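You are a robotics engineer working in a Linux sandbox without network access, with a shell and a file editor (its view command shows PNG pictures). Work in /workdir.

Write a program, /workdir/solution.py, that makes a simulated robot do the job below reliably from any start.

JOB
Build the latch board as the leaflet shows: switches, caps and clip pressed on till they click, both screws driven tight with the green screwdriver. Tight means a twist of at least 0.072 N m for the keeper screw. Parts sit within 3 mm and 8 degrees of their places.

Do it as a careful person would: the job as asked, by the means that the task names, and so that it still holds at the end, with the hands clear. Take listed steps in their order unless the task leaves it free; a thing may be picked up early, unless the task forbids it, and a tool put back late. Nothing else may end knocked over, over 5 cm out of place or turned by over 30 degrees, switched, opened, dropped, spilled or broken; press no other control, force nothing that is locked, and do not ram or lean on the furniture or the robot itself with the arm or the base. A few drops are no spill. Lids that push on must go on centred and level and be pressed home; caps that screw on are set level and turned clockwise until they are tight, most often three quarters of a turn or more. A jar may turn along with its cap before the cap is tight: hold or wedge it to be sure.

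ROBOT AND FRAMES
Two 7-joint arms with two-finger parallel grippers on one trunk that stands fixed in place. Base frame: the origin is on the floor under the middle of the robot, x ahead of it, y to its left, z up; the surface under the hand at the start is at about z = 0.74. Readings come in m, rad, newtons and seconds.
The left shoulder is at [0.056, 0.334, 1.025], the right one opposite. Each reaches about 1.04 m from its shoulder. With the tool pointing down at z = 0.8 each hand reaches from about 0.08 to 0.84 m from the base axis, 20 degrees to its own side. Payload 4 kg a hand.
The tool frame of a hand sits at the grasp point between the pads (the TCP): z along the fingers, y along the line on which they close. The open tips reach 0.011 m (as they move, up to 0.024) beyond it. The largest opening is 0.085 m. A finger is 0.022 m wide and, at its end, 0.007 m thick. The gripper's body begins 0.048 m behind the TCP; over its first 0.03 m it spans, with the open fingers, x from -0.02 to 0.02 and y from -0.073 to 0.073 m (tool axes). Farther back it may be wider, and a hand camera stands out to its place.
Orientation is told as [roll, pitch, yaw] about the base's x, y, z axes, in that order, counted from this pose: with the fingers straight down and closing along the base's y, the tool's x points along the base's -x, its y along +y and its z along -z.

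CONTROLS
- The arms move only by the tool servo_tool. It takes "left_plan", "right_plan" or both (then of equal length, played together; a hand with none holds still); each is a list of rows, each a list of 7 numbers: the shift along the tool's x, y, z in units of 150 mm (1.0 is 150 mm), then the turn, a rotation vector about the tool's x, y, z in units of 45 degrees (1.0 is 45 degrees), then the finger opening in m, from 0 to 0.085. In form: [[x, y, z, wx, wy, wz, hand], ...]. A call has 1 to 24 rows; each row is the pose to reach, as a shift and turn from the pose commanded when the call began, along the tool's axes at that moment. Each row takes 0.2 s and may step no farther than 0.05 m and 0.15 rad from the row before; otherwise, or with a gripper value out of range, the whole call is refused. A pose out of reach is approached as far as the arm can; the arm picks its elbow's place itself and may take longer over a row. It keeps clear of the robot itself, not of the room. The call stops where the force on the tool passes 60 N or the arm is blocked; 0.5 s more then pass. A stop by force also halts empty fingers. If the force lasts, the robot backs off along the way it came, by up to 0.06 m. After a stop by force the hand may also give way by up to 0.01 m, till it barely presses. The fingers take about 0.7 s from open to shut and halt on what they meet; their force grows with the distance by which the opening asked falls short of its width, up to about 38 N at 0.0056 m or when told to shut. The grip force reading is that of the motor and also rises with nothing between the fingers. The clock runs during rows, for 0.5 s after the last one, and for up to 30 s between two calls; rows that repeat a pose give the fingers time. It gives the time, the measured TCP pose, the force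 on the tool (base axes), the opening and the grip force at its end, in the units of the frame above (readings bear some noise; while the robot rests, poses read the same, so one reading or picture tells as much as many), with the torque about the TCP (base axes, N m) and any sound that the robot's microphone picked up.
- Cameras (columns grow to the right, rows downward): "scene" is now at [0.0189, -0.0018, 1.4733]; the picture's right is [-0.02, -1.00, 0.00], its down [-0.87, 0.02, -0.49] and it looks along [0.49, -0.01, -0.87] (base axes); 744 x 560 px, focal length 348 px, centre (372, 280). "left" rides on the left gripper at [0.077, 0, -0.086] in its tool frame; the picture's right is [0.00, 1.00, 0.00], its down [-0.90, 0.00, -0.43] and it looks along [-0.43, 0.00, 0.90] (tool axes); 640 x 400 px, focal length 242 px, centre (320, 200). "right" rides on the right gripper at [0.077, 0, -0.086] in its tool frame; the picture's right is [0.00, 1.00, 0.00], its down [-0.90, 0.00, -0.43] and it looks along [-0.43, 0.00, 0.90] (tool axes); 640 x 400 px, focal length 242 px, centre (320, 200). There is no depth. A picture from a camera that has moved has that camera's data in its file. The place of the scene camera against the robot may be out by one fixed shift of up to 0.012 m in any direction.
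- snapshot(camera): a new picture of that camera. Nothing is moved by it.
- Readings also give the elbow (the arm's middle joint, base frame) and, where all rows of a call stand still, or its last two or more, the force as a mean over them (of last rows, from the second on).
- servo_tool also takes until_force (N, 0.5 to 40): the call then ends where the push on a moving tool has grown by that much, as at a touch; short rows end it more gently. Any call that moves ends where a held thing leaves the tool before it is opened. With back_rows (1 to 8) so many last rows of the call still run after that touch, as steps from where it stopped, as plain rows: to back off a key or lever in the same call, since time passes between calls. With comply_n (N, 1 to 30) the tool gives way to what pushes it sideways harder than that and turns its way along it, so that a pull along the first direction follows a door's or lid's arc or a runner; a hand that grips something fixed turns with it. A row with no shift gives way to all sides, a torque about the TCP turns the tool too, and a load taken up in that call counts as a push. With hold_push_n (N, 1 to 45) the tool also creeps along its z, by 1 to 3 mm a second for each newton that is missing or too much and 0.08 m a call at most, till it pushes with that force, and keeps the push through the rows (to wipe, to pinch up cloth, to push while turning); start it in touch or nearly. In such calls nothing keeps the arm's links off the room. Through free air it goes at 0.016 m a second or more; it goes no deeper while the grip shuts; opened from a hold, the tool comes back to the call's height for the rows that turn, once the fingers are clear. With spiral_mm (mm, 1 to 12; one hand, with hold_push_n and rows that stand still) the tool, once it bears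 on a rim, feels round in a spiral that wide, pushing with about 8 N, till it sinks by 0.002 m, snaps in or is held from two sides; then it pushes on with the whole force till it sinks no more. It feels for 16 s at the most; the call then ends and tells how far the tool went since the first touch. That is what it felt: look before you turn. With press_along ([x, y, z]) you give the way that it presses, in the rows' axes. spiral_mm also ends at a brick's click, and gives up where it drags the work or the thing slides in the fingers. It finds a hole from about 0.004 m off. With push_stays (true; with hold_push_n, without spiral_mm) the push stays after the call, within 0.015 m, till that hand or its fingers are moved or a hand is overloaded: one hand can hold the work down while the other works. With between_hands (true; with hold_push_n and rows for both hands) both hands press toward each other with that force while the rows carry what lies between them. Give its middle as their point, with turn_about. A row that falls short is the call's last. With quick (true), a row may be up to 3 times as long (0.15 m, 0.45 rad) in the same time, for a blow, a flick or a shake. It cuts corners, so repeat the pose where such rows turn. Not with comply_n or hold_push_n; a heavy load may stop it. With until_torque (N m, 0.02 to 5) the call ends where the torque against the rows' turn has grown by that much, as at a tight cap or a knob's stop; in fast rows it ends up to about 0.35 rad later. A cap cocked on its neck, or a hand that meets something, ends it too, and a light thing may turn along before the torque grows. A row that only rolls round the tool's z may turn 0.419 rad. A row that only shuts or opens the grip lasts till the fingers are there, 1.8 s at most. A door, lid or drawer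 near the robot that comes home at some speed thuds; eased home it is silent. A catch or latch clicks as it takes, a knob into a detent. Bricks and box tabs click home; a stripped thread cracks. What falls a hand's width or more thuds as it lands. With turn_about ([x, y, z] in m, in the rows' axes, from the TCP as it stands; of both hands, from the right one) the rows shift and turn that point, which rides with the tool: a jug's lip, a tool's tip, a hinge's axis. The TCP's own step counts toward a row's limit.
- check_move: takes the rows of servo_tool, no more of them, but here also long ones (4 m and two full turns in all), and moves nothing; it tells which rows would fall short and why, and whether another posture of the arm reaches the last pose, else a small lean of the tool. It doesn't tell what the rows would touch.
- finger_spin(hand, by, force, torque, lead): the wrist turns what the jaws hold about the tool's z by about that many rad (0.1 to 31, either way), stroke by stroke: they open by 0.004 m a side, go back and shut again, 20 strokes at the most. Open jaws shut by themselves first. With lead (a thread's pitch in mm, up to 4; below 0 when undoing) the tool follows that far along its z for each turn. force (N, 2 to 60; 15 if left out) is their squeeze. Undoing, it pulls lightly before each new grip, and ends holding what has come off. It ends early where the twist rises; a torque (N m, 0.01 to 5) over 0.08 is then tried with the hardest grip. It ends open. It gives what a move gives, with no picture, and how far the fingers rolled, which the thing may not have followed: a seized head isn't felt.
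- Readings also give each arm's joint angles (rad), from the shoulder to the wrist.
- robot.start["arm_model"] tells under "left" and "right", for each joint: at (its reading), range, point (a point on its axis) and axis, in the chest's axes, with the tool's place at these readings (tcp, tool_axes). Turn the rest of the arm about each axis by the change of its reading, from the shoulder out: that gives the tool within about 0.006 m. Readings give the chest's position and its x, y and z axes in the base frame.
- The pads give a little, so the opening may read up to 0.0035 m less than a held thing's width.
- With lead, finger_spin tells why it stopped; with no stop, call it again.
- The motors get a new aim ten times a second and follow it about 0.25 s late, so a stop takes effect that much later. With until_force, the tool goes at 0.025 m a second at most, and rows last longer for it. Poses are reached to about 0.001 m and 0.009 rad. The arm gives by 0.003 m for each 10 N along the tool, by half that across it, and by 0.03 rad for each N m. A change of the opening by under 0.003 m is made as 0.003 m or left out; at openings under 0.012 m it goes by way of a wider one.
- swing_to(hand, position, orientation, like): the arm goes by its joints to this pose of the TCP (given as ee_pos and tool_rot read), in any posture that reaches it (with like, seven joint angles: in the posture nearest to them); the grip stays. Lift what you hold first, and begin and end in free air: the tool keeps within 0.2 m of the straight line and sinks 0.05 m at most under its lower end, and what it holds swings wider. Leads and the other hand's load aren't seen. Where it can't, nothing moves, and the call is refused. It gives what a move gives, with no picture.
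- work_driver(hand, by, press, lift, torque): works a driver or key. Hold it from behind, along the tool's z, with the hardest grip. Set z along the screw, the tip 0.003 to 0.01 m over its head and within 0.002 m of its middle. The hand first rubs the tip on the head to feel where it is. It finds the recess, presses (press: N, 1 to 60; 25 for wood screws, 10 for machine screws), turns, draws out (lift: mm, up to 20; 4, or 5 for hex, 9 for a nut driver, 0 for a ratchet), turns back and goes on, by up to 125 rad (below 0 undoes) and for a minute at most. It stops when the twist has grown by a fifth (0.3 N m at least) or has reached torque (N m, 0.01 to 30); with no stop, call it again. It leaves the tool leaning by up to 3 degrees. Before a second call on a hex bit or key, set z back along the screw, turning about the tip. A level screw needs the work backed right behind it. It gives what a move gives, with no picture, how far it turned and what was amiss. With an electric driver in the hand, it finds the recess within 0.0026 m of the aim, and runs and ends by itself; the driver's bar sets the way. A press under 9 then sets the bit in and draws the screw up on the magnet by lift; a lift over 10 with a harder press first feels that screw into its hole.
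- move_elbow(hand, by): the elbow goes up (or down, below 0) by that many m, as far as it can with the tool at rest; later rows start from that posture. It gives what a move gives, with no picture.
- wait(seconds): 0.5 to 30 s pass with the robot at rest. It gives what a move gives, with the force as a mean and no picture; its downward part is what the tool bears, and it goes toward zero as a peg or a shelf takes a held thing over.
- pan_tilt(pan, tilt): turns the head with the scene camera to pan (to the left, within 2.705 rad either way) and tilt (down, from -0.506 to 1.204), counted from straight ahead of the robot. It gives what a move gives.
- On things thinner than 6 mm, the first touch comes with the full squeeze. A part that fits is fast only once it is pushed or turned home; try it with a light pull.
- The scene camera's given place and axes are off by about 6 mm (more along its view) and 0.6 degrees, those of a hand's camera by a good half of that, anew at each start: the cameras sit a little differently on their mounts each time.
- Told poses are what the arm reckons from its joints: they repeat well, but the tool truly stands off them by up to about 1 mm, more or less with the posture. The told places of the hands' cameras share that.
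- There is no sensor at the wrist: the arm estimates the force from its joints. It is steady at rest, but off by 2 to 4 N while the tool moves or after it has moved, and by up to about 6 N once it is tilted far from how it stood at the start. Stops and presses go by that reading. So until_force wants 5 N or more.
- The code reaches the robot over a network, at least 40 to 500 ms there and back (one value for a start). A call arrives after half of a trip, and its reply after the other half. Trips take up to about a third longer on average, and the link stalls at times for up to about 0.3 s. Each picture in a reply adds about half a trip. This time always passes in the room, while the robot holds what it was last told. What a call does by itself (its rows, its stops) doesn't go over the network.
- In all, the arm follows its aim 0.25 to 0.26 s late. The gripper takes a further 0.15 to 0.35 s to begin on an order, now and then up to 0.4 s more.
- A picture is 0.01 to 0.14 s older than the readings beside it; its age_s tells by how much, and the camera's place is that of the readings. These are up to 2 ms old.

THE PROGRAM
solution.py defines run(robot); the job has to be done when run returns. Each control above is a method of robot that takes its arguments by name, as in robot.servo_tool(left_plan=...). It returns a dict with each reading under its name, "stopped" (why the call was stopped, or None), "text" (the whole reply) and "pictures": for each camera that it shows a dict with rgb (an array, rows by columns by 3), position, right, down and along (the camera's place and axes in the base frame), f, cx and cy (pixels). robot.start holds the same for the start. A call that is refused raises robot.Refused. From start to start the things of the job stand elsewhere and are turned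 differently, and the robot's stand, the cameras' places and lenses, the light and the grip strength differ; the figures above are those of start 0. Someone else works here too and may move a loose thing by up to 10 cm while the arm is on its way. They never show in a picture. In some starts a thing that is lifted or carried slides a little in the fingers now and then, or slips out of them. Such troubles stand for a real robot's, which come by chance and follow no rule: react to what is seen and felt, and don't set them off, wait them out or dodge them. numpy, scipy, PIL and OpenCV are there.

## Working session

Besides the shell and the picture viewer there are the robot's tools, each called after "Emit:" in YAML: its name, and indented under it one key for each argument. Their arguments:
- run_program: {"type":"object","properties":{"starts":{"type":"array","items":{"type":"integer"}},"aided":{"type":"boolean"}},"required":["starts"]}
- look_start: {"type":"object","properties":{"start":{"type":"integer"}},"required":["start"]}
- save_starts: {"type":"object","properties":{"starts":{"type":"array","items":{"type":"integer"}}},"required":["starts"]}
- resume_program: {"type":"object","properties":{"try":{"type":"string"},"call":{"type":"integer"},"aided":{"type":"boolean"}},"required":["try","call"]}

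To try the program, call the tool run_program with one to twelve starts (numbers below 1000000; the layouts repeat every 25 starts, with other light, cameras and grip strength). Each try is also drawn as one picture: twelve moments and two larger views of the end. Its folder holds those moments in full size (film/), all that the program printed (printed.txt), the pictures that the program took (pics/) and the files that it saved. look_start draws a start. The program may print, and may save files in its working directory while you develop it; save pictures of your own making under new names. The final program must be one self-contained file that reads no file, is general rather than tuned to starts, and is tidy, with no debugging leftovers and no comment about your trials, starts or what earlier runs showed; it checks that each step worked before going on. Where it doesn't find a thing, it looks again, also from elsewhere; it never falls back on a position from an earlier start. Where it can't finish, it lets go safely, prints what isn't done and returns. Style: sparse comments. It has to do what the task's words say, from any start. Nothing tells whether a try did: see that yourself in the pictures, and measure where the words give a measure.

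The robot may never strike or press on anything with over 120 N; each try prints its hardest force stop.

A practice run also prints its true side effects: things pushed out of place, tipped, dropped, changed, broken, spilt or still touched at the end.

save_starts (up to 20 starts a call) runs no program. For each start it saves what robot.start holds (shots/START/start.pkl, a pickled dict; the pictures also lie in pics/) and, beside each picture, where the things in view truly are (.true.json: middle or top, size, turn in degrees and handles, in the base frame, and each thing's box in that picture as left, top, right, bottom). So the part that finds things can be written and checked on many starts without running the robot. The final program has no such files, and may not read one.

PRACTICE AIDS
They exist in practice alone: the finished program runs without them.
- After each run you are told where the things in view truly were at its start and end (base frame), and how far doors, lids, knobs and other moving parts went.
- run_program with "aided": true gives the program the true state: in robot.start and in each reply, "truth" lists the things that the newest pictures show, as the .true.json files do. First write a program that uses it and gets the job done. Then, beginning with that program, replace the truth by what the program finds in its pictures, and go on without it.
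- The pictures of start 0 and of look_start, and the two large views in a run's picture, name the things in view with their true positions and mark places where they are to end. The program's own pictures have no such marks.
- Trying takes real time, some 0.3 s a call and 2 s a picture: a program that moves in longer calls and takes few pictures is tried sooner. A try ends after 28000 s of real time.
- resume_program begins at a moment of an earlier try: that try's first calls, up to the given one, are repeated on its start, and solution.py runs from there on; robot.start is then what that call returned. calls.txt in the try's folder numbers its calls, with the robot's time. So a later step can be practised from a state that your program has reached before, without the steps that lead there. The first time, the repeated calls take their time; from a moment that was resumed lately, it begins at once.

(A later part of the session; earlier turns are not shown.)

```bash
cd /workdir; cat src/90_driver.py src/50_kinds.py
```

```text
# ---------------------------------------------------------------- driving the screws

TIP = np.array([108, 0, 0]) * MM
STROKE = 1.5 * np.pi
MOST_LEAN = 15 * DEG
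FLATS = 30.4 * MM
BEHIND = [pose([-0.047, 0, 0], np.c_[s * EY, s * EZ, EX]) for s in (1, -1)]
NECK = pose([-0.006, 0, 0.002], np.c_[EX, -EY, -EZ])
AFTER, BESIDE = (0, 0, -0.075), (0.04, 0, -0.05)


def exchange(giver):
    """Where the driver passes between the hand at its neck and the hand behind it."""
    x, z = unit([0, giver.side, -1]), unit([0, giver.side, 1])
    return pose([0.5, 0, 0.86], np.c_[x, np.cross(z, x), z])


def stance(arm, place, tip):
    """How the hand stands as a stroke begins at this place, and its lean, which is no more than the reach asks."""
    across = np.cross(-EZ, unit((place - arm.shoulder) * [1, 1, 0]))
    for lean in np.arange(0, 25, 0.5) * DEG:
        R = rot(across * lean) @ DOWN
        reach, _, _, twist = arm.posture(pose(place + 0.012 * EZ - R @ tip, R))
        if reach < 0.712:
            break
    return R @ rot(-EZ * (twist + STROKE / 2 + 0.2)), lean


def strip(view, T, along, across):
    """The colours on a grid (mm) along the driver's axis and across it, and the direction across."""
    side = unit(np.cross(T[:3, 0], view.eye - T[:3, 3]))
    uv = view.pixels(apply(T, np.outer(along, EX) * MM)[:, None] + np.outer(across, side) * MM).astype(np.float32)
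    return cv2.remap(view.rgb, uv[..., 0], uv[..., 1], cv2.INTER_LINEAR), side


def centre_bit(views, T):
    """Corrects the driver's pose in the hand by where its black bit shows from three sides."""
    across, rows, offsets, lengths = np.arange(-10, 10.1, 0.25), [], [], []
    for view in views:
        colours, side = strip(view, T, np.arange(97, 120, 0.25), across)
        grey = colours.mean(2)
        behind, black = np.percentile(grey, [50, 2])
        if black > 0.6 * behind:
            return T
        dark = np.clip(2 * (behind - grey) / (behind - black) - 0.5, 0, 1)
        rows.append([*side[:2], 1])
        offsets.append(dark.sum(0) @ across / dark.sum() * MM)
        lengths.append((dark.sum() / 16 / 5.6 - 8.8) * MM)
    tip, aside = apply(T, TIP), np.linalg.solve(rows, offsets) * [1, 1, 0]
    return shifted(pose(R=rot(np.cross(tip, aside) / (tip @ tip))) @ T, T[:3, 0] * np.mean(lengths))


def shaft_score(view, T):
    """How well a pose suits the shiny shaft, which looks alike all along and unlike what lies beside it."""
    across, score = np.arange(-6, 6.1, 0.25), 0
    logs = np.log(strip(view, T, np.arange(100, 48, -2), across)[0] + 8)
    s = cv2.GaussianBlur(np.dstack([logs.mean(2) / 2, logs[..., ::2] - logs[..., 1:2]]), (0, 0), 0.1, sigmaY=0.75)
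    change = np.sqrt(np.mean(np.sum((s[2:] - s[:-2]) ** 2, 2), 0)) + 1e-6
    for out in (across - 2.9, -across - 2.9):
        step = np.linalg.norm(s[:, np.abs(out - 0.55) < 0.55].mean(1) - s[:, np.abs(out + 0.55) < 0.55].mean(1), axis=1)
        score += np.log(change[np.abs(out - 0.8) < 0.8].mean() / change[np.abs(out + 0.8) < 0.8].mean())
        score += 3 * np.mean(step / (step + 0.08))
    return score


def head_lean(views, P):
    """How far the head of a screw that has not caught in its thread stands aside from this pose."""
    steps = sorted(itertools.product(np.arange(-4.5, 5, 1.5), repeat=2), key=np.linalg.norm)[:37]
    fits = [fit(HEAD, P @ at(*step), views, slack([1, 1, 0.3], 0.01), reaches=(2, 1.5, 1.5)) for step in steps]
    T, found = max(fits, key=lambda f: f[1])
    return (T - P)[:3, 3] * [1, 1, 0] * (found > fits[0][1] + 0.14)


class Job(Fitter):
    """Adds the work with the screwdriver."""

    def __init__(self, robot):
        super().__init__(robot)
        self.driver_home = None

    def fit_driver(self, arm, views, others, freedom):
        """Finds the driver in a hand from views that are given in that hand's frame."""
        starts = [turn(EY, pitch * DEG) @ arm.load.T for pitch in (0, -3, 3, -7, 7, -12, 12, -18, 18)]
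        starts += [arm.load.T @ at(x, 0) for x in (-5, 5)]
        T, found = max((fit(DRIVER, T, views, freedom, others=others, reaches=(8, 6, 4, 3, 2, 1.5), about=np.zeros(3))
                        for T in starts), key=lambda f: f[1])
        if found < 0.3:
            raise Trouble("the screwdriver does not show where the hand should hold it")
        arm.load.T = T

    def measure_driver(self, arm):
        views = [a.look().seen_from(arm.T) for a in self.arms]
        hands = [(gripper(a.opening), inv(arm.T) @ a.T) for a in self.arms]
        self.fit_driver(arm, views, hands, slack([3, 0.5, 3], [0.5, 3, 0.5]))

    def true_up(self, arm):
        """Measures the tip from three sides with the other hand's camera, so that the camera's errors cancel."""
        views = []
        for twist in np.copysign(2 * np.pi / 3, arm.twist) * np.array([1, 0, -1]):
            arm.roll(twist - arm.twist)
            views.append(self.other(arm).look().seen_from(arm.T))
        self.fit_driver(arm, views, [(gripper(arm.opening), np.eye(4))], slack([2, 1, 2], [1.5, 2, 0.5]))
        arm.load.T = centre_bit(views, centre_bit(views, arm.load.T))

    def meet(self, giver):
        """Brings the driver to the exchange, and the other hand before it. Gives that hand's grasp."""
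        taker, back = self.other(giver), giver.wields
        D = exchange(taker if back else giver)
        self.travel(giver, D @ inv(giver.load.T))
        G = NECK if back else min(BEHIND, key=lambda G: taker.strain(D @ G))
        self.travel(taker, D @ G @ pose(BESIDE if back else AFTER), 0.055, alone=False)
        return G

    def seize(self, arm, tries):
        """Shuts the hand on the handle, rolled on till the pads lie on its flats. Gives the turn that undoes that."""
        start, step, widths = arm.T, -np.copysign(np.pi / 8, arm.twist), []
        while True:
            k = len(widths) if len(widths) < tries else int(np.argmin(widths))
            arm.through(start @ turn(EZ, k * step), rest=1)
            arm.play([start @ turn(EZ, k * step)] * 5, 0.0)
            if arm.opening < FLATS or k < len(widths) or tries == 1:
                return turn(EZ, -k * step)
            widths.append(arm.opening)
            arm.set_grip(0.05)

    def hand_over(self, giver):
        """Passes the driver from a grip at its neck to one from behind, or back."""
        taker, back, G = self.other(giver), giver.wields, self.meet(giver)
        self.measure_driver(giver)
        D = giver.T @ giver.load.T
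        taker.through(D @ G @ pose([0, 0, -0.04]), D @ G, step=0.005, rest=1, until_force=10)
        if not taker.is_at(D @ G, 0.006):
            taker.through(taker.T @ pose([0, 0, -0.07]))
            raise Trouble("the second hand met the screwdriver too soon")
        roll = self.seize(taker, 1 if back else 8)
        if not 0.02 < taker.opening < 0.04:
            taker.set_grip(0.055)
            taker.through(taker.T @ pose([0, 0, -0.07]))
            raise Trouble("the second hand did not close on the screwdriver")
        held = inv(taker.T @ roll) @ D
        held[1, 3] = 0
        giver.load, taker.load, taker.width = None, Part(SCREWDRIVER, 0, held, 1), taker.opening
        giver.set_grip(0.055)
        giver.through(giver.T @ pose([0, 0, -0.03]), giver.T @ pose(AFTER if back else BESIDE), rest=1)
        self.measure_driver(taker)

    def put_driver_down(self):
        for arm in self.arms:
            if arm.wields:
                self.hand_over(arm)
        for arm in self.arms:
            if arm.load and arm.strain(self.driver_home @ inv(arm.load.T)) < 0.9:
                self.lay_down(arm, self.driver_home, 0)
            elif arm.load:
                self.set_aside(arm)

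    def fetch_driver(self, arm):
        """Gets the driver into this hand, held from behind, and measures its tip."""
        if arm.wields:
            self.meet(arm)
        else:
            self.put_driver_down()
            giver = self.other(arm)
            self.take(SCREWDRIVER, [exchange(giver)], giver)
            self.measure_hold(giver, giver.look())
            self.hand_over(giver)
        self.true_up(arm)
        if np.hypot(*apply(arm.load.T, TIP)[:2]) > 0.01:
            self.hand_over(arm)
            raise Trouble("the screwdriver sat askew in the hand")

    def spot_driver(self):
        self.lose(self.find(SCREWDRIVER, self.bench.board[:3, 3])[0])
        return self.find(SCREWDRIVER, self.bench.board[:3, 3])[0]

    def mark_driver(self):
        self.driver_home = self.spot_driver().T

    def return_driver(self):
        self.put_driver_down()
        for _ in range(3):
            driver, home = self.spot_driver(), self.driver_home
            if dist(driver.place, apply(home, SCREWDRIVER.middle)) < 0.02 and driver.T[:3, 0] @ home[:3, 0] > np.cos(12 * DEG):
                return
            self.lay_down(self.take(SCREWDRIVER, [home]).arm, home, 0)
        raise Trouble("the screwdriver would not stay in its place")

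    def head(self, seat):
        return apply(self.bench.board @ seat.local, EZ * 4.2 * MM)

    def aim(self, arm, seat, R):
        """Measures the board from two sides of a screw, and corrects the hand's camera by the difference. Gives the views."""
        tip, views, tools, heads = apply(arm.load.T, TIP), [], [], []
        for side in (R @ rot(EZ * np.pi), R):
            self.travel(arm, pose(self.head(seat) + EZ * 0.012 - side @ tip, side))
            views.append(arm.look())
            tools.append(arm.T)
        drivers = [(DRIVER, T @ arm.load.T) for T in tools]
        if self.riding(views, drivers) is not None:
            self.put_driver_down()
            self.settle_board()
            raise Trouble("the board had ridden up on its fixture")
        for some in (views, views[1:]):
            if max(self.measure_board(some, self.head(seat), drivers) for _ in range(2)) < 0.3:
                raise Trouble("the board does not show where it should lie")
            heads.append(self.head(seat))
        arm.mount = pose(R=rot(np.cross((heads[1] - heads[0]) @ R, tip) / (tip @ tip))) @ arm.mount
        for view, T in zip(views, tools):
            view.T = T @ arm.mount
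        self.measure_board(views, self.head(seat), drivers)
        return views

    def line_up(self, arm, seat, R):
        """Measures the board and the shaft afresh. Gives the hand's pose with the tip on the head."""
        view = arm.look()
        self.measure_board([view], self.head(seat), [(DRIVER, arm.T @ arm.load.T)])
        poses = [turn(EX, a * DEG) @ arm.load.T for a in np.arange(-2.4, 2.41, 0.06)]
        arm.load.T = max(poses, key=functools.partial(shaft_score, view.seen_from(arm.T)))
        return pose(self.head(seat) - R @ apply(arm.load.T, TIP), R)

    def sunk(self, arm, seat):
        """How far the tip stands below where the head began. If it has gone past the head, it is taken out."""
        tip = apply(arm.T @ arm.load.T, TIP) - self.head(seat)
        if -tip[2] > seat.sunk + 3 * MM:
            seat.sunk += MM
            arm.through(shifted(arm.T, unit(tip * [1, 1, 0]) * 3 * MM + EZ * 3 * MM), step=MM, until_force=10)
            arm.through(arm.T @ pose([0, 0, tip[2] - 0.01]), step=3 * MM)
            raise Trouble("the screwdriver slid off the screw")
        return -tip[2]

    def twirl(self, arm, angle, step, torque, drag=0 * EZ):
        """Turns the driver about its tip while pressing; tells whether the twist came up to this torque."""
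        start, tip = arm.T, pose(apply(arm.load.T, TIP))
        poses = [shifted(start @ tip @ turn(EZ, a) @ inv(tip), drag * np.clip(a - 1, 0, 1))
                 for a in np.arange(0, angle + step / 2, step)]
        return "torque grew" in arm.play(poses, hold_push_n=10, until_torque=torque)["text"]

    def withdraw(self, arm, seat):
        """Eases the tip out of a tight screw. If the board rises with it, it is set down and the tip wiggled."""
        start, board = arm.T, self.bench.board
        far = apply(board, seat.local[:3, 3] * [-1, 1, 0])
        for wiggle in (0, 0.04, 0.1):
            arm.play([shifted(start @ turn(EZ, -wiggle * (k % 2)), EZ * 0.3 * MM * min(k, 20)) for k in range(23)])
            others = self.on_board() + [(DRIVER, arm.T @ arm.load.T)]
            T, _ = fit(BOARD, board, [arm.look()], slack([1.5, 1.5, 0.2], [0.5, 2, 0.5]), board[:3, :3], others, about=far)
            if (T @ seat.local - board @ seat.local)[2, 3] < 2.2 * MM:
                break
            arm.through(start, step=MM, until_force=10)

    def wielder(self, seat):
        """The arm for a screw: the same for both, unless it would have to lean too far."""
        def lean(arm, x):
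            return stance(arm, apply(self.bench.board, seat.local[:3, 3] * [x, 1, 1]), 0.162 * EZ)[1]
        arm = min(self.arms, key=lambda a: max(lean(a, 1), lean(a, -1)) - DEG * a.wields)
        return arm if lean(arm, 1) < MOST_LEAN + DEG * arm.wields else self.other(arm)

    def drive(self, seat):
        """Turns a screw in, stroke by stroke, till it stalls three times running."""
        arm, heights, stalled = self.wielder(seat), [], False
        self.fetch_driver(arm)
        R = stance(arm, self.head(seat), apply(arm.load.T, TIP))[0]
        views = self.aim(arm, seat, R)
        lean = head_lean(views, self.bench.board @ seat.local)
        while len(heights) < 4 or min(heights[-3:]) < min(heights[:-3]) - 0.3 * MM:
            T = shifted(self.line_up(arm, seat, R), lean)
            for _ in range(2):
                arm.through(shifted(T, EZ * 0.004), rest=2)
            arm.feel_down(shifted(T, -EZ * (seat.sunk + 4 * MM)), 5)
            self.sunk(arm, seat)
            stopped = self.twirl(arm, STROKE, 0.14, 0.3, -lean)
            tight = stopped and all(self.twirl(arm, 0.8, 0.08, 0.22) for _ in range(2))
            depth, lean = self.sunk(arm, seat), 0 * lean
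            seat.sunk = max(seat.sunk, depth)
            heights.append(arm.T[2, 3])
            if stopped:
                self.withdraw(arm, seat)
            else:
                arm.rise(0.004, step=MM)
            arm.rise(T[2, 3] + 0.012 - arm.T[2, 3])
            if tight and (depth > 6.5 * MM or stalled):
                return arm.rise(0.02)
            stalled = tight
            arm.roll(0.4 - (angle_about(T[:3, 0], arm.T[:3, 0], T[:3, 2]) + 0.4) % (2 * np.pi))
        raise Trouble("the screw does not follow the screwdriver")

    def finish(self):
        """Puts away what the hands hold, and parks them."""
        with contextlib.suppress(Trouble):
            self.insist(self.put_driver_down if self.driver_home is not None else self.recover, tries=3)
        for arm in self.arms:
            with contextlib.suppress(Trouble):
                self.insist(self.park, arm, tries=3)


def run(robot):
    job = Job(robot)
    steps = ([("find the board and the parts", job.survey)]
             + [(f"seat the {seat.kind.name}", functools.partial(job.install, seat)) for seat in job.seats]
             + [("find the screwdriver", job.mark_driver)]
             + [("drive a screw tight", functools.partial(job.drive, seat)) for seat in job.seats[-2:]]
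             + [("put the screwdriver back", job.return_driver), ("see that the board lies flat", job.settle_board)])
    try:
        while steps:
            job.insist(steps[0][1])
            steps.pop(0)
    except Trouble:
        print("not done:", ", ".join(name for name, _ in steps))
    job.finish()


# ---------------------------------------------------------------- kinds of parts

# Colours as (log red / green, log blue / green), less those of the mat.
TINTS = {"mat": (0, 0), "plain": (0.16, 0.12), "red": (0.98, 0.02), "orange": (0.66, -0.45), "wood": (0.39, -0.27),
         "yellow": (0.34, -0.84), "blue": (-0.17, 0.55), "green": (-0.45, -0.36)}
UPRIGHT, UPSIDE_DOWN, ON_EDGE, ON_END = np.eye(4), turn(EX, np.pi), turn(EX, -np.pi / 2), turn(EY, np.pi / 2)


class Grip:
    """A way to pinch a part, in mm. lean: how far (degrees) the hand may lean if it is to seat the part from
    this grip; None if the grip only serves to lay the part down another way."""

    def __init__(self, point, axis, width, lean=None):
        self.point, self.axis, self.width, self.lean = np.array(point) * MM, axis, width * MM, lean


class Kind:
    """rests: the ways it can lie, each with the turn after which it looks the same again. It is seated from
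    the first of them, and the first `usual` are the likely ones."""

    def __init__(self, name, shape, tint, rests, grips, usual=1):
        self.name, self.shape, self.tint, self.grips, self.usual = name, shape, tint, grips, usual
        self.rests = []
        for T, period in rests:
            corners = apply(T, shape.corners)
            low, high = corners.min(0), corners.max(0)
            self.rests.append((pose(-np.r_[(low + high)[:2] / 2, low[2]]) @ T, period * DEG))
        self.middle = (shape.corners.min(0) + shape.corners.max(0)) / 2
        self.radius = float(np.linalg.norm(shape.corners - self.middle, axis=1).max())
        self.skin = np.vstack([solid.skin(1.5 * MM) for solid in shape.solids])
        self.volume = sum(ConvexHull(solid.corners).volume for solid in shape.solids)

    def lying(self, rest, x, y, yaw):
        return pose([x, y, TABLE], rot(EZ * yaw)) @ self.rests[rest][0]


def switch_kind(name, tint):
    return Kind(name, SWITCH, tint, [(UPRIGHT, 360), (UPSIDE_DOWN, 360), (ON_EDGE, 360), (inv(ON_END), 360)],
                [Grip((6.5, 0, 5), EY, 17.2, 30), Grip((0, 0, 5), EZ, 10)])


BLACK_SWITCH, GREY_SWITCH = switch_kind("black switch", "plain"), switch_kind("grey switch", "plain")
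RED_SWITCH = switch_kind("red switch", "red")
CAM_LEVER = Kind("cam lever", LEVER, "orange", [(UPRIGHT, 360), (UPSIDE_DOWN, 360), (ON_EDGE @ UPSIDE_DOWN, 360)],
                 [Grip((-12.5, 2, 4.4), EX, 41, 25), Grip((0, 0, 4.4), EY, 16), Grip((-14, 0, 4.4), EZ, 8.8)])
LATCH_SLIDE = Kind("latch slide", SLIDE, "plain", [(UPRIGHT, 360), (UPSIDE_DOWN, 360), (ON_EDGE, 360)],
                   [Grip((x, 0, 4.5), EY, 16, 30) for x in (0, -20, 15)] + [Grip((0, 0, 4.5), EZ, 9)])
PUSH_CAP = Kind("cap", CAP, "blue", [(UPRIGHT, 0), (ON_END, 360), (UPSIDE_DOWN, 0)], [Grip((0, 0, 5), EY, 14, 25)])
WIRE_CLIP = Kind("clip", CLIP, "green", [(UPRIGHT, 180), (ON_END, 360), (ON_EDGE, 360), (UPSIDE_DOWN, 180)],
                 [Grip((0, 0, 9), EX, 14, 25), Grip((0, 0, 9), EY, 14)], usual=3)
RETURN_SPRING = Kind("spring", SPRING, "plain", [(UPRIGHT, 180)], [Grip((0, 0, 0), EY, 9.7, 25)])
KEEPER_BAR = Kind("keeper bar", BAR, "yellow", [(UPRIGHT, 180), (ON_EDGE, 180)],
                  [Grip((x, 0, 4), EY, 12.4, 30) for x in (0, -30, 30)] + [Grip((x, 0, 4), EY, 12.4) for x in (-60, 60)]
                  + [Grip((0, 0, 4), EZ, 8)])
KEEPER_SCREW = Kind("screw", SCREW, "plain", [(turn(EY, 81 * DEG), 360), (UPSIDE_DOWN, 0)], [Grip((0, 0, 2), EY, 8, 7)])
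SCREWDRIVER = Kind("screwdriver", DRIVER, "green", [(turn(EY, 4 * DEG), 360)],
                   [Grip((-6, 0, 0), EY, 25, 12), Grip((-6, 0, 7), EY, 25)]
                   + [Grip((x, 0, z), EY, 32) for x in (-50, -70) for z in (0, 7)])
KINDS = (BLACK_SWITCH, RED_SWITCH, GREY_SWITCH, CAM_LEVER, LATCH_SLIDE, PUSH_CAP, WIRE_CLIP, RETURN_SPRING, KEEPER_BAR,
         KEEPER_SCREW, SCREWDRIVER)
SHINY = (KEEPER_SCREW, RETURN_SPRING)
TERMINALS = np.array([(x, y, 6) for x in (18, 20, 22) for y in (-4, 4)]) * MM
```

```bash
cd /workdir; cat src/60_bench.py src/62_strays.py src/65_plan.py
```

```text
# ---------------------------------------------------------------- the bench

CORNER, CELL, CELLS = np.array([0.24, -0.75]), 0.003, (260, 500)
CREDIBLE = 0.66


class Relief:
    """The height of whatever stands on the table, mm by mm."""

    def __init__(self, heights, things):
        self.fine = cv2.resize(heights, None, fx=CELL / MM, fy=CELL / MM, interpolation=cv2.INTER_NEAREST)
        solids = [(apply(T, solid.corners), margin) for shape, T, margin in things for solid in shape.solids]
        for corners, margin in solids:
            hull = cv2.convexHull(np.stack(self.index(corners)[::-1], 1).astype(np.int32))
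            u, v, w, h = np.array(cv2.boundingRect(hull)) + [-4, -4, 8, 8]
            patch = self.fine[max(v, 0):v + h, max(u, 0):u + w]
            mask = cv2.fillConvexPoly(np.zeros(patch.shape, np.uint8), hull - [max(u, 0), max(v, 0)], 1)
            np.maximum(patch, corners[:, 2].max() * grown(mask, margin), out=patch)
        self.coarse = cv2.dilate(self.fine, np.ones((9, 9), np.uint8)) + 2 * MM

    def index(self, points):
        index = ((points[..., :2] - CORNER + CELL / 2) / MM).astype(int)
        return tuple(np.clip(index[..., k], 0, n - 1) for k, n in enumerate(self.fine.shape))

    def room(self, T, opening, load=None):
        """How far the hand, with the points of its load, may sink from this pose."""
        ends, rest = gripper_skin(int(round(min(opening, WIDE) / MM)))
        ends, rest = apply(T, ends), apply(T, rest if load is None else np.vstack([rest, load]))
        return min((ends[:, 2] - self.fine[self.index(ends)]).min(), (rest[:, 2] - self.coarse[self.index(rest)]).min())


class Bench:
    """What is known of the table: the board, the loose and the seated parts, and what else is in the way."""

    def __init__(self):
        self.cells = np.dstack([*(np.indices(CELLS) * CELL + CORNER[:, None, None]), np.full(CELLS, TABLE)])
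        self.board, self.fixture, self.tape = None, None, -1.0
        self.loose, self.seated, self.failed = [], [], []
        self.big = self.clutter = np.zeros(CELLS, bool)
        self.heights = np.full(CELLS, TABLE, np.float32)

    def cell(self, points):
        index = np.rint((points[..., :2] - CORNER) / CELL).astype(int)
        return tuple(np.clip(index[..., k], 0, n - 1) for k, n in enumerate(CELLS))

    def footprint(self, shape, T, margin):
        mask = np.zeros(CELLS, np.uint8)
        for solid in shape.solids:
            cv2.fillConvexPoly(mask, cv2.convexHull(np.stack(self.cell(apply(T, solid.corners))[::-1], 1).astype(np.int32)), 1)
        return grown(mask, margin)

    def chart(self, views, tumbled=()):
        """Takes stock of the table from views all over it."""
        seen, bare, yellow = (np.zeros(CELLS, bool) for _ in range(3))
        for view in views:
            uv = view.pixels(self.cells)
            shown = view.shows(uv) & (np.linalg.norm(self.cells - view.eye, axis=2) < 0.45)
            u, v = np.rint(uv[shown]).astype(int).T
            seen |= shown
            bare[shown] |= ~view.taken[v, u]
            yellow[shown] |= tinted(view, "yellow")[v, u]
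        taken, yellow = seen & ~bare, yellow & ~bare
        bulky = ndimage.binary_opening(ndimage.binary_fill_holes(taken & ~grown(yellow)), np.ones((17, 17)))
        if self.board is None:
            self.find_board(views, bulky)
            self.find_bounds(bulky, yellow)
        taken &= np.abs(apply(inv(self.fixture), self.cells)[..., 0] - self.tape) > 0.014
        self.clutter, self.loose = taken & ~self.footprint(FIXTURE, self.fixture, 3) & ~grown(self.big, 2), []
        self.take_in([part for view in views for kind in KINDS for part in self.spot(view, kind, any_rest=kind in tumbled)])

    def find_bounds(self, bulky, yellow):
        """Notes the tape, the leaflet's stand and other big things."""
        local = apply(inv(self.fixture), self.cells)
        counts, edges = np.histogram(local[yellow][:, 0], np.arange(-0.8, -0.2, CELL))
        if counts.max() * CELL > 0.25:
            self.tape = float(np.mean(edges[:-1][counts > counts.max() / 2])) + CELL / 2
        behind = np.cumsum(np.maximum.accumulate(bulky & (local[..., 1] > 0.11), 0), 0)
        self.big = (bulky & ~self.footprint(FIXTURE, self.fixture, 3)) | (behind > 0)
        stand = np.minimum(2.1 * CELL * ndimage.maximum_filter(behind, 5), 0.3)
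        self.heights = np.float32(TABLE + np.maximum(stand, 0.045 * (self.big & (behind == 0))))

    def find_board(self, views, bulky):
        labels, count = ndimage.label(bulky)
        fits = []
        for label in range(1, count + 1):
            centre, size, angle = cv2.minAreaRect(self.cells[labels == label][:, :2].astype(np.float32) / MM)
            if abs(max(size) - 258) + abs(min(size) - 122) < 60:
                start = at(*centre, TABLE / MM + 10, angle + 90 * (size[0] < size[1]))
                near = sorted(views, key=lambda v: dist(v.ground(v.centre, TABLE), start[:3, 3]))[:4]
                for half in (0, np.pi):
                    T, _ = fit(FIXTURE, start @ turn(EZ, half), near, slack([4, 4, 0.1], [0.01, 0.01, 2]))
                    fits.append(fit(BOARD, T, near, slack([3, 3, 0.3], [0.02, 0.02, 1])) + (T,))
        if not any(found > 0.3 for _, found, _ in fits):
            raise Trouble("the board was not found")
        self.board, _, self.fixture = max(fits, key=lambda f: f[1])

    def spot(self, view, kind, near=None, within=1.0, any_rest=False):
        """The loose parts of this kind that a view shows on this side of the tape."""
        if not hasattr(view, "table"):
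            view.table = view.ground(np.dstack(np.indices(view.blind.shape)[::-1]), TABLE)
            covers = [view.cover(shape, T) for shape, T, _ in self.mounted()]
            view.hidden = grown(np.any(covers + [self.big[self.cell(view.table)]], 0))
        hidden = view.hidden
        if kind is KEEPER_BAR:
            hidden = hidden | (np.abs(apply(inv(self.fixture), view.table)[..., 0] - self.tape) < 0.011)
        if kind is SCREWDRIVER:
            parts = driver_sightings(view, self.big[self.cell(view.table)])
        else:
            parts = sightings(view, kind, hidden, near, within, any_rest)
        return [p for p in parts if p.score > CREDIBLE and self.ours(p.place)]

    def take_in(self, parts):
        """Notes the best reading of each thing seen, in place of what was thought to lie there."""
        kept = []
        for part in sorted(parts, key=lambda p: -p.score - p.kind.radius):
            if not any(self.clash(part, other) for other in kept):
                kept.append(part)
                self.sweep(part.kind.shape, part.T)
        self.loose = [old for old in self.loose if not any(self.clash(old, part) for part in kept)] + kept

    def sweep(self, shape, T):
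        self.clutter = self.clutter & ~self.footprint(shape, T, 3)

    def forget(self, part):
        """Counts what was taken for a part as clutter."""
        self.loose.remove(part)
        self.clutter = self.clutter | self.footprint(part.kind.shape, part.T, 0)

    @staticmethod
    def clash(a, b):
        return dist(a.place, b.place) < (0.6 * a.kind.radius + 0.002 if a.kind is b.kind else 0.007) or any(
            q.kind.shape.depth(apply(inv(q.T), p.place)) > -MM for p, q in ((a, b), (b, a)))

    def unexplained(self, kind):
        """Where things lie that no view has made out, those nearest in size to this kind first."""
        labels, count = ndimage.label(self.clutter, np.ones((3, 3)))
        spots = [self.cells[labels == label] for label in range(1, count + 1)]
        spots = [s for s in spots if len(s) > 1 and self.ours(s.mean(0)) and 0.3 < s[0, 0] < 0.92 and s[0, 1] > -0.55]
        return [s.mean(0) for s in sorted(spots, key=lambda s: abs(np.log(dist(s.min(0), s.max(0)) / (2 * kind.radius))))]

    def ours(self, place):
        return apply(inv(self.fixture), place)[0] > self.tape - 0.035

    def mounted(self):
        return [(FIXTURE, self.fixture, 1), (BOARD, self.board, 0)] + [
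            (shape, self.board @ local, 0) for shape, local in self.seated]

    def relief(self, without=None, clutter=True):
        clutter = ndimage.binary_opening(self.clutter, np.ones((2, 2))) & clutter
        return Relief(np.maximum(self.heights, np.float32(TABLE + 0.02) * clutter),
                      self.mounted() + [(p.kind.shape, p.T, 2) for p in self.loose if p is not without])

    def free_spot(self, kind, without=None):
        """A place within easy reach of both arms with room all round it."""
        taken = self.relief(without).fine[1::3, 1::3] > TABLE + MM
        room = np.minimum(ndimage.distance_transform_edt(~taken) * CELL, kind.radius + 0.06)
        x, y = self.cells[..., 0], self.cells[..., 1]
        beyond = np.maximum(np.hypot(x - 0.056, np.abs(y) + 0.334) - 0.69, 0)
        merit = room - 0.1 * np.hypot(1.5 * (x - 0.47), y) - 2 * beyond - (x < 0.34)
        return self.cells[np.unravel_index(np.argmax(merit), CELLS)]


# ---------------------------------------------------------------- parts that lie anyhow

class Stray:
    """Looks for a part of one kind in views from all round, whatever it lies on. also: poses not to count."""

    def __init__(self, bench, kind, views, also=()):
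        self.bench, self.kind, self.views, self.relief = bench, kind, views, bench.relief(clutter=False)
        self.known = [(shape, T) for shape, T, _ in bench.mounted()]
        self.skin = np.random.default_rng(0).permutation(kind.skin)[:200]
        self.codes = [self.code(view, [(kind.shape, T) for T in also]) for view in views]

    def code(self, view, also):
        """For each pixel: OWN where the part may show, HIDDEN where known things or the robot are, else BARE."""
        kind, floors = self.kind, {BOARD.solids[0]: self.bench.board, FIXTURE.solids[0]: self.bench.fixture}
        covered, alike = np.zeros((2, *view.blind.shape), np.uint8)
        for shape, T in self.known + also + [(p.kind.shape, p.T) for p in self.bench.loose]:
            for solid in (s for s in shape.solids if s not in floors):
                view.paint(solid, T, covered)
                if shape is kind.shape or kind.tint in ("orange", "yellow") and shape in (BOARD, SWITCH):
                    view.paint(solid, T, alike)
        hidden, own = grown(covered | view.blind, 2), region(view, kind)
        rest = ~hidden
        for solid, T in floors.items():
            whole, top = np.zeros((2, *hidden.shape), np.uint8)
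            view.paint(solid, T, whole)
            view.paint(Solid(solid.rings[[1, 1]] / MM), T, top)
            whole, top = grown(whole, 3) & rest, ~grown(top == 0, 3) & rest
            if top.sum() > 200:
                own[top] = (odd_pixels(view, top) & (own | (kind.tint == "plain")))[top]
            hidden, rest = hidden | whole & ~top, rest & ~whole
        if kind is SCREWDRIVER:
            own |= view.dark & grown(own, 60) & ~hidden
        if kind.shape is SWITCH:
            hidden |= grown(own, 20) & grown(tinted(view, "orange wood yellow") & rest | tinted(view, "yellow"))
        own = grown(closed(own & ~(hidden if kind.tint == "plain" else grown(alike, 2)), 5))
        return np.where(own, OWN, HIDDEN * hidden)

    def at(self, points):
        """The codes that the views have for these points."""
        codes = np.full((len(self.views), *points.shape[:-1]), HIDDEN)
        for view, code, out in zip(self.views, self.codes, codes):
            uv = view.pixels(points)
            shown = view.shows(uv)
            out[shown] = code[tuple(np.rint(uv[shown]).astype(int).T[::-1])]
        return codes

    def hull(self, place, within):
        """Points throughout the thing near a place that is most like the part; None if there is none."""
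        step, kind = max(within / 60, MM), self.kind
        grid = np.mgrid[-within:within:step, -within:within:step, 0:0.055:step].transpose(1, 2, 3, 0) + [*place[:2], TABLE]
        free = (grid[..., 2] > self.relief.fine[self.relief.index(grid)] + MM) & ~self.bench.big[self.bench.cell(grid)]
        codes = self.at(grid)
        solid = free & np.all(codes != BARE, 0) & (np.sum(codes == OWN, 0) >= 2)
        labels, count = ndimage.label(ndimage.binary_opening(solid, np.ones((2, 2, 2))), np.ones((3, 3, 3)))
        fits = []
        for points in (grid[labels == label] for label in range(1, count + 1)):
            span = np.percentile(np.linalg.norm((points - points.mean(0))[:, :2], axis=1), 80)
            share = len(points) * step ** 3 / kind.volume
            if span < 1.2 * kind.radius + 0.002 and share > 0.25 and self.bench.ours(points.mean(0)):
                fits.append((abs(np.log(share / 2)) + 5 * dist(points.mean(0)[:2], place[:2]), points))
        return min(fits, key=lambda f: f[0])[1] if fits else None

    def agreement(self, poses):
        """How well the part, in each of these poses, keeps within the silhouettes and rests on what is under it."""
        points = self.skin @ np.swapaxes(poses[..., :3, :3], -1, -2) + poses[..., None, :3, 3]
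        sunk = points[..., 2] < self.relief.fine[self.relief.index(points)] - MM
        return (np.array([-1, 1, 1, 0.7])[self.at(points)].mean(0) - 2 * sunk - 8 * (points[..., 2] - TABLE)).mean(-1)

    def settle(self, poses):
        """The few best poses that a random search finds from these."""
        kind, chance = self.kind, np.random.default_rng(0)
        for size in np.geomspace(4, 0.5, 16):
            shifts, turns = chance.normal(size=(2, 40, 3)) * chance.random((40, 1)) * size * MM
            turns = turns * 1.3 / np.maximum([0.015, kind.radius, kind.radius], 0.015)
            steps = [pose(kind.middle + d, rot(w)) @ pose(-kind.middle) for d, w in zip(shifts, turns)]
            tried = poses[:, None] @ np.array(steps + [np.eye(4)])
            merit = self.agreement(tried)
            poses = tried[np.arange(len(poses)), merit.argmax(1)][np.argsort(-merit.max(1))[:6 if size > 1.5 else 4]]
        return poses

    def pose(self, hull):
        """The pose in which the part fills the hull, by its silhouettes and then by its edges."""
        kind, middle, fits = self.kind, hull.mean(0), []
        axis = np.linalg.svd((hull - middle)[:, :2], full_matrices=False)[2][0]
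        yaws = np.arctan2(axis[1], axis[0]) + np.arange(0, 360, 180 if kind.radius > 0.05 else 30) * DEG
        spots = [tuple(np.rint(uv[view.shows(uv)]).astype(int).T[::-1]) for view in self.views for uv in [view.pixels(hull)]]

        def judged(T):
            found, freedom = 0, slack(2, [6, 0.12 / kind.radius, 0.12 / kind.radius])
            if kind not in SHINY:
                T, found = fit(kind.shape, T, self.views, freedom, T[:3, :3], self.known)
            filled = [grown(view.cover(kind.shape, T), 2)[spot][code[spot] == OWN]
                      for view, code, spot in zip(self.views, self.codes, spots)]
            return 2 * found + self.agreement(T) + np.concatenate(filled).mean(), T
        for rest, period in kind.rests:
            starts = [pose(middle - 3 * MM * EZ, rot(EZ * yaw) @ rest[:3, :3]) @ pose(-kind.middle) for yaw in yaws]
            fits += map(judged, self.settle(np.array(starts if period else starts[:1])))
        for _ in range(0 if kind in SHINY else 2):
            T, body = max(fits, key=lambda f: f[0])[1], kind.shape.solids[0].corners.mean(0)
            turns = [EX * a * DEG for a in (0, -60, -30, 30, 60, 180)] + [EY * np.pi, EZ * np.pi]
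            fits += [judged(shifted(T @ pose(body, rot(w)) @ pose(-body), -EZ * d * MM)) for w in turns for d in (0, 3)]
        return max(fits, key=lambda f: f[0])[1]


# ---------------------------------------------------------------- choosing grasps

CLEAR = 0.8 * MM
RELEASE = 6 * MM
SEAT = -1
RELAY_COST = 3.0


@functools.lru_cache(None)
def faces(kind, grip):
    """Points (from the grip's own) where both pads can bear, and points where the part is too wide for them."""
    grid = (np.indices((41, 41)).reshape(2, -1).T - 20) * MM @ np.array([e for e in (EX, EY, EZ) if not e @ grip.axis])

    def inside(reach):
        return [kind.shape.depth(grip.point + grid + s * reach * grip.axis) > 0 for s in (1, -1)]
    return grid[np.all(inside(grip.width / 2 - 0.6 * MM), 0)], grid[np.any(inside(grip.width / 2 + MM), 0)]


def bite(kind, grip, R, floors):
    """The tool's pose on the part with the most pad on it and the tips clear of the floors, and that area."""
    x, z, side = R[:, 0], R[:, 2], np.arange(-8, 8.1, 0.5) * MM
    deep = np.min([(apply(F, grip.point)[2] - CLEAR - PAD * abs(F[2, :3] @ x) - side * (F[2, :3] @ x)) / -(F[2, :3] @ z)
                   for F in floors] + [np.full(len(side), 0.012)], 0)
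    bearing, wide = (np.minimum(PAD - np.abs(points @ x + side[:, None]), deep[:, None] - points @ z)
                     for points in faces(kind, grip))
    area = np.clip(bearing / (3 * MM), 0, 1).sum(1) * np.all(wide < -1.5 * MM, 1)
    k = np.argmax(area * (1 - 15 * np.abs(side)))
    return pose(grip.point - side[k] * x + (deep[k] - tip_depth(grip.width)) * z, R), area[k]


@functools.lru_cache(None)
def grasps(kind, source, target, drop=0):
    """The grasps that can take a part from one rest to another or to its seat: grips, tool poses and costs.

    drop: how many mm above its new rest the part is let go, where the fingers can't get lower.
    """
    standing = pose([0, 0, 4 * MM]) if kind is KEEPER_SCREW else kind.rests[0][0]
    floors = kind.rests[source][0], standing if target == SEAT else at(0, 0, drop) @ kind.rests[target][0]
    found = []
    for grip, sign, angle in itertools.product(kind.grips, (1, -1), np.arange(0, 360, 5) * DEG):
        y = sign * grip.axis
        z = rot(y * angle) @ (EX if grip.axis is EZ else -EZ)
        leans = np.array([np.arccos(np.clip(-F[2, :3] @ z, -1, 1)) / DEG for F in floors])
        limits = (grip.lean or -1, 80 if kind is KEEPER_SCREW else grip.lean or -1) if target == SEAT else (60, 60)
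        R = np.c_[np.cross(y, z), y, z]
        if kind is SCREWDRIVER and target == SEAT and R[0, 0] < 0:
            continue
        if np.all(leans < np.add(limits, 0.1)) and all(abs(F[2, :3] @ y) < 0.01 for F in floors):
            G, area = bite(kind, grip, R, floors)
            share = area / np.count_nonzero(np.abs(faces(kind, grip)[0] @ R[:, 0]) < PAD)
            camera = min(apply(F @ G, gripper(0).solids[3].corners)[:, 2].min() for F in floors)
            if share > (0.25 if drop else 0.12) and (target == SEAT or camera > 3 * MM):
                cost = 0.4 * (leans[0] / 30) ** 2 + 0.6 * (1 - share) + 8 * dist(grip.point, kind.middle) + drop / 4
                found.append((grip, G, cost))
    if not found and target not in (source, SEAT) and drop < 14:
        return grasps(kind, source, target, drop + 2)
    return [f[0] for f in found], np.reshape([f[1] for f in found], (-1, 4, 4)), np.array([f[2] for f in found])


def above_table(T, opening):
    """The tool's pose, raised if the fingertips would be in the table."""
    return shifted(T, EZ * max(TABLE + CLEAR - apply(T, gripper_skin(round(opening / MM))[0])[:, 2].min(), 0))


def turned(T, about, period):
    """A pose and those that look the same when it is turned about the vertical."""
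    return np.array([pose(about, rot(EZ * a)) @ pose(-about) @ T for a in np.arange(0, 359 * DEG, period or 15 * DEG)])


def effort(arms, places, G):
    """What each grasp costs each arm at each place of the part: [place, arm, grasp]."""
    strain = np.stack([arm.strain(places[:, None] @ G) for arm in arms], 1)
    return np.where(strain < 1, 1.2 * strain ** 2, np.inf)


def tipped(T, roll, opening):
    """The tool tipped sideways about its fingertips, for more reach, with the lower finger as high as before."""
    tips = pose([0, 0, tip_depth(opening)])
    return pose(EZ * abs(np.sin(roll)) * (opening / 2 + 0.0065)) @ T @ tips @ turn(EX, roll) @ inv(tips)


class Transfer:
    """One pick and place: the part goes from `start` to `goal`, where it lies in `rest`. G is the grasp."""

    def __init__(self, arm, grip, G, opening, roll, start, goal, rest):
        self.arm, self.grip, self.G, self.opening, self.roll = arm, grip, G, opening, roll
        self.start, self.goal, self.rest = start, goal, rest

    @property
    def tool(self):
        return tipped(self.start @ self.G, self.roll, self.opening)


def likeness(tools, others):
    """To how many of the other poses each of these is near."""
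    return sum(np.exp(-np.sum(((tools - T) * [4, 4, 4, 30]) ** 2, (-1, -2)) / 2) for T in others)


def plan(bench, arms, part, seats, last=None):
    """The first transfer on the easiest way to one of the seats, by way of a free spot if need be.

    last: the arm that has to make the last transfer.
    """
    kind, relief, spot = part.kind, bench.relief(part), bench.free_spot(part.kind, part)
    places = {r: np.array([kind.lying(r, *spot[:2], a) for a in np.arange(0, 360, 15) * DEG]) for r in range(len(kind.rests))}
    places[SEAT] = np.array(seats)
    starts = turned(part.T, part.place, kind.rests[part.rest][1])

    @functools.lru_cache(None)
    def arrival(source, target):
        grips, G, cost = grasps(kind, source, target)
        cost = effort(arms, places[target], G) + cost
        if target == SEAT:
            cost[:, [last not in (None, arm) for arm in arms]] = np.inf
            if kind is KEEPER_SCREW:  # from beyond the bar's end, where the hand stays clear of the bar
                inward = unit(apply(bench.board, BAR_SEAT[:3, 3]) - seats[0][:3, 3])
                cost += np.where((places[SEAT][:, None, None] @ G)[..., :3, 2] @ inward > 0.6, 0, np.inf)
            for p, g in np.argwhere(np.isfinite(cost).any(1)):
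                if relief.room(places[SEAT][p] @ G[g], grips[g].width + RELEASE) < -0.6 * MM:
                    cost[p, :, g] = np.inf
        return cost
    pairs = [(a, b) for a in places for b in places if a != SEAT and (b != SEAT or a == 0) and len(grasps(kind, a, b)[0])]
    steps = {(a, b): (effort(arms, places[a], grasps(kind, a, b)[1])[:, None] + arrival(a, b)).min((2, 3)) for a, b in pairs}
    left = {r: np.full(len(places[r]), 0 if r == SEAT else np.inf) for r in places}
    for a, b in pairs * 4:
        left[a] = np.minimum(left[a], RELAY_COST + (steps[a, b] + left[b]).min(1))
    options = []
    for target, roll in itertools.product([b for a, b in pairs if a == part.rest], (0, 6, -6, 12, -12)):
        if not roll or target == part.rest and kind not in SHINY:
            onward = arrival(part.rest, target) + left[target][:, None, None]
            G = tipped(grasps(kind, part.rest, target)[1], roll * DEG, 0)
            first = effort(arms, starts, G) + onward.min(0) + abs(roll) / 6
            first += 1.5 * likeness(starts[:, None, None] @ G, bench.failed)
            options += [(first[s, k, g] + extra, target, roll * DEG, s, k, g, gap * MM, onward[:, k, g])
                        for s, k, g in np.argwhere(np.isfinite(first))
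                        for gap, extra in ((12, abs(roll)), (8, 0.3), (5, 1))]
    for cost, target, roll, s, k, g, gap, onward in sorted(options, key=lambda o: o[0]):
        grip, G = (v[g] for v in grasps(kind, part.rest, target)[:2])
        transfer = Transfer(arms[k], grip, G, grip.width + gap, roll, starts[s], None, target)
        if min(relief.room(transfer.tool, grip.width + w) for w in (gap, 0)) > -MM:
            for p in np.argsort(onward)[:4]:
                T = above_table(places[target][p] @ G, grip.width)
                if np.isfinite(onward[p]) and relief.room(T, grip.width + RELEASE) > -0.6 * MM:
                    transfer.goal = places[target][p]
                    return transfer
    return None


def plan_shove(bench, arms, part, seats):
    """A stroke of the shut fingers that frees a hemmed-in part or topples one that stands: the arm and its poses."""
    relief, corners = bench.relief(part), apply(part.T, part.kind.shape.points)
    size = np.ptp(apply(part.kind.rests[part.rest][0], part.kind.shape.corners), axis=0)
    stands = part.rest > 0 and size[2] > 1.4 * size[:2].min()
    floor = apply(part.T, part.kind.shape.solids[0].corners)[:, 2].max() - 3 * MM if stands else TABLE
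    tips = np.vstack([gripper(0).solids[k].rings[-1] for k in (5, 9)])
    options = []
    for heading, length in itertools.product(np.arange(0, 360, 15) * DEG, (0.025, 0.045)):
        way = rot(EZ * heading) @ EX
        under = [np.mean(relief.fine[relief.index(corners + d * way)] > TABLE + MM) for d in np.arange(0, length + 0.011, 0.005)]
        if under[-1] > 0 or np.diff(under).max() > 0.02 or stands and way @ part.T[:3, 2] > abs(part.T[2, 2]) - 0.98:
            continue
        behind = part.place + way * (((corners - part.place) @ way).min() - 3 * MM)
        for arm, quarter, pitch in itertools.product(arms, range(4), (0, -15, 15, -30, 30)):
            R = facing(heading + quarter * np.pi / 2, pitch * DEG)
            ends = tips @ R.T
            low = ends[ends[:, 2] < ends[:, 2].min() + 4 * MM]
            start = pose(behind - low.mean(0) - way * ((low - low.mean(0)) @ way).max(), R)
            if arm.strain(start) < 0.9:
                poses = [shifted(start, d * way) for d in np.arange(0, length + 0.004, 0.005)]
                poses = [shifted(T, EZ * max(MM - relief.room(T, 0), floor - T[2, 3] - ends[:, 2].min())) for T in poses]
                poses[0][2, 3] = max(T[2, 3] for T in poses[:2])
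                hold = corners[:, 2].max() - max(T[2, 3] for T in poses) - ends[:, 2].min()
                if hold > 1.5 * MM:
                    options.append((-min(hold, 0.006) / 0.003 + 20 * length + abs(pitch) / 60, heading, length, arm, poses))
    tried = set()
    for _, heading, length, arm, poses in sorted(options, key=lambda o: o[0]):
        if (heading, length) not in tried:
            tried.add((heading, length))
            T, part.T = part.T, shifted(part.T, rot(EZ * heading) @ EX * length)
            if stands or plan(bench, arms, part, seats):
                return arm, poses
            part.T = T
    return None


def plan_pinch(bench, arms, kind, P):
    """A pinch across a part in any pose, with nothing else between the fingers: the arm, its pose and its opening."""
    points, middle = apply(P, kind.skin), apply(P, kind.skin.mean(0))
    relief, options = bench.relief(clutter=False), []
    slides = np.array([0, -6, 6, -10, 10, -14, 14] if kind.radius < 0.05 else [0, -12, 12, -24, 24, -36, 36]) * MM
    heading = P[:3, np.argmin(np.abs(P[2, :2]) + [0, 0.5])]
    for yaw, pitch, slide in itertools.product(range(0, 360, 15), (0, -20, 20, -40, 40), slides):
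        R = facing(np.arctan2(heading[1], heading[0]) + yaw * DEG, pitch * DEG)
        local = (points - middle) @ R
        local = local[np.abs(local[:, 0] - slide) < PAD + MM]
        if len(local) < 8 or np.ptp(local[:, 1]) > 0.045:
            continue
        low, high = local[:, 1].min(), local[:, 1].max()
        width, sides = high - low, (local[local[:, 1] < low + MM], local[local[:, 1] > high - MM])
        T = pose(middle + R @ [slide, (low + high) / 2, max(s[:, 2].mean() for s in sides) + 6 * MM - tip_depth(width)], R)
        arm = min(arms, key=lambda a: a.strain(T))
        if arm.strain(T) > 0.9:
            continue
        skew = max(max(a[:, k].min() - b[:, k].max() for a, b in (sides, sides[::-1]) for k in (0, 2)), 0) / width
        cost = 30 * width + 3 * skew + abs(slide / slides[-1]) / 2 + abs(pitch) / 50 + arm.strain(T) / 2
        shut = min(relief.room(T, opening) for opening in np.linspace(width, 0.4 * width, 4))
        for gap, extra in ((10, 0), (6, 0.2), (3, 0.6)):
            G = shifted(T, EZ * max(CLEAR - min(shut, relief.room(T, width + gap * MM)), 0))
            pads = [apply(inv(G), middle + s @ R.T) for s in sides]
            held = min(np.minimum(tip_depth(width) - p[:, 2], PAD - np.abs(p[:, 0])).max() for p in pads)
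            if held > MM and skew < 0.6:
                cost_here = cost + extra + 4 * MM / min(held, 6 * MM) + 1.5 * likeness(G, bench.failed)
                options.append((cost_here, arm, G, width + gap * MM))
    return min(options, key=lambda o: o[0])[1:] if options else None
```

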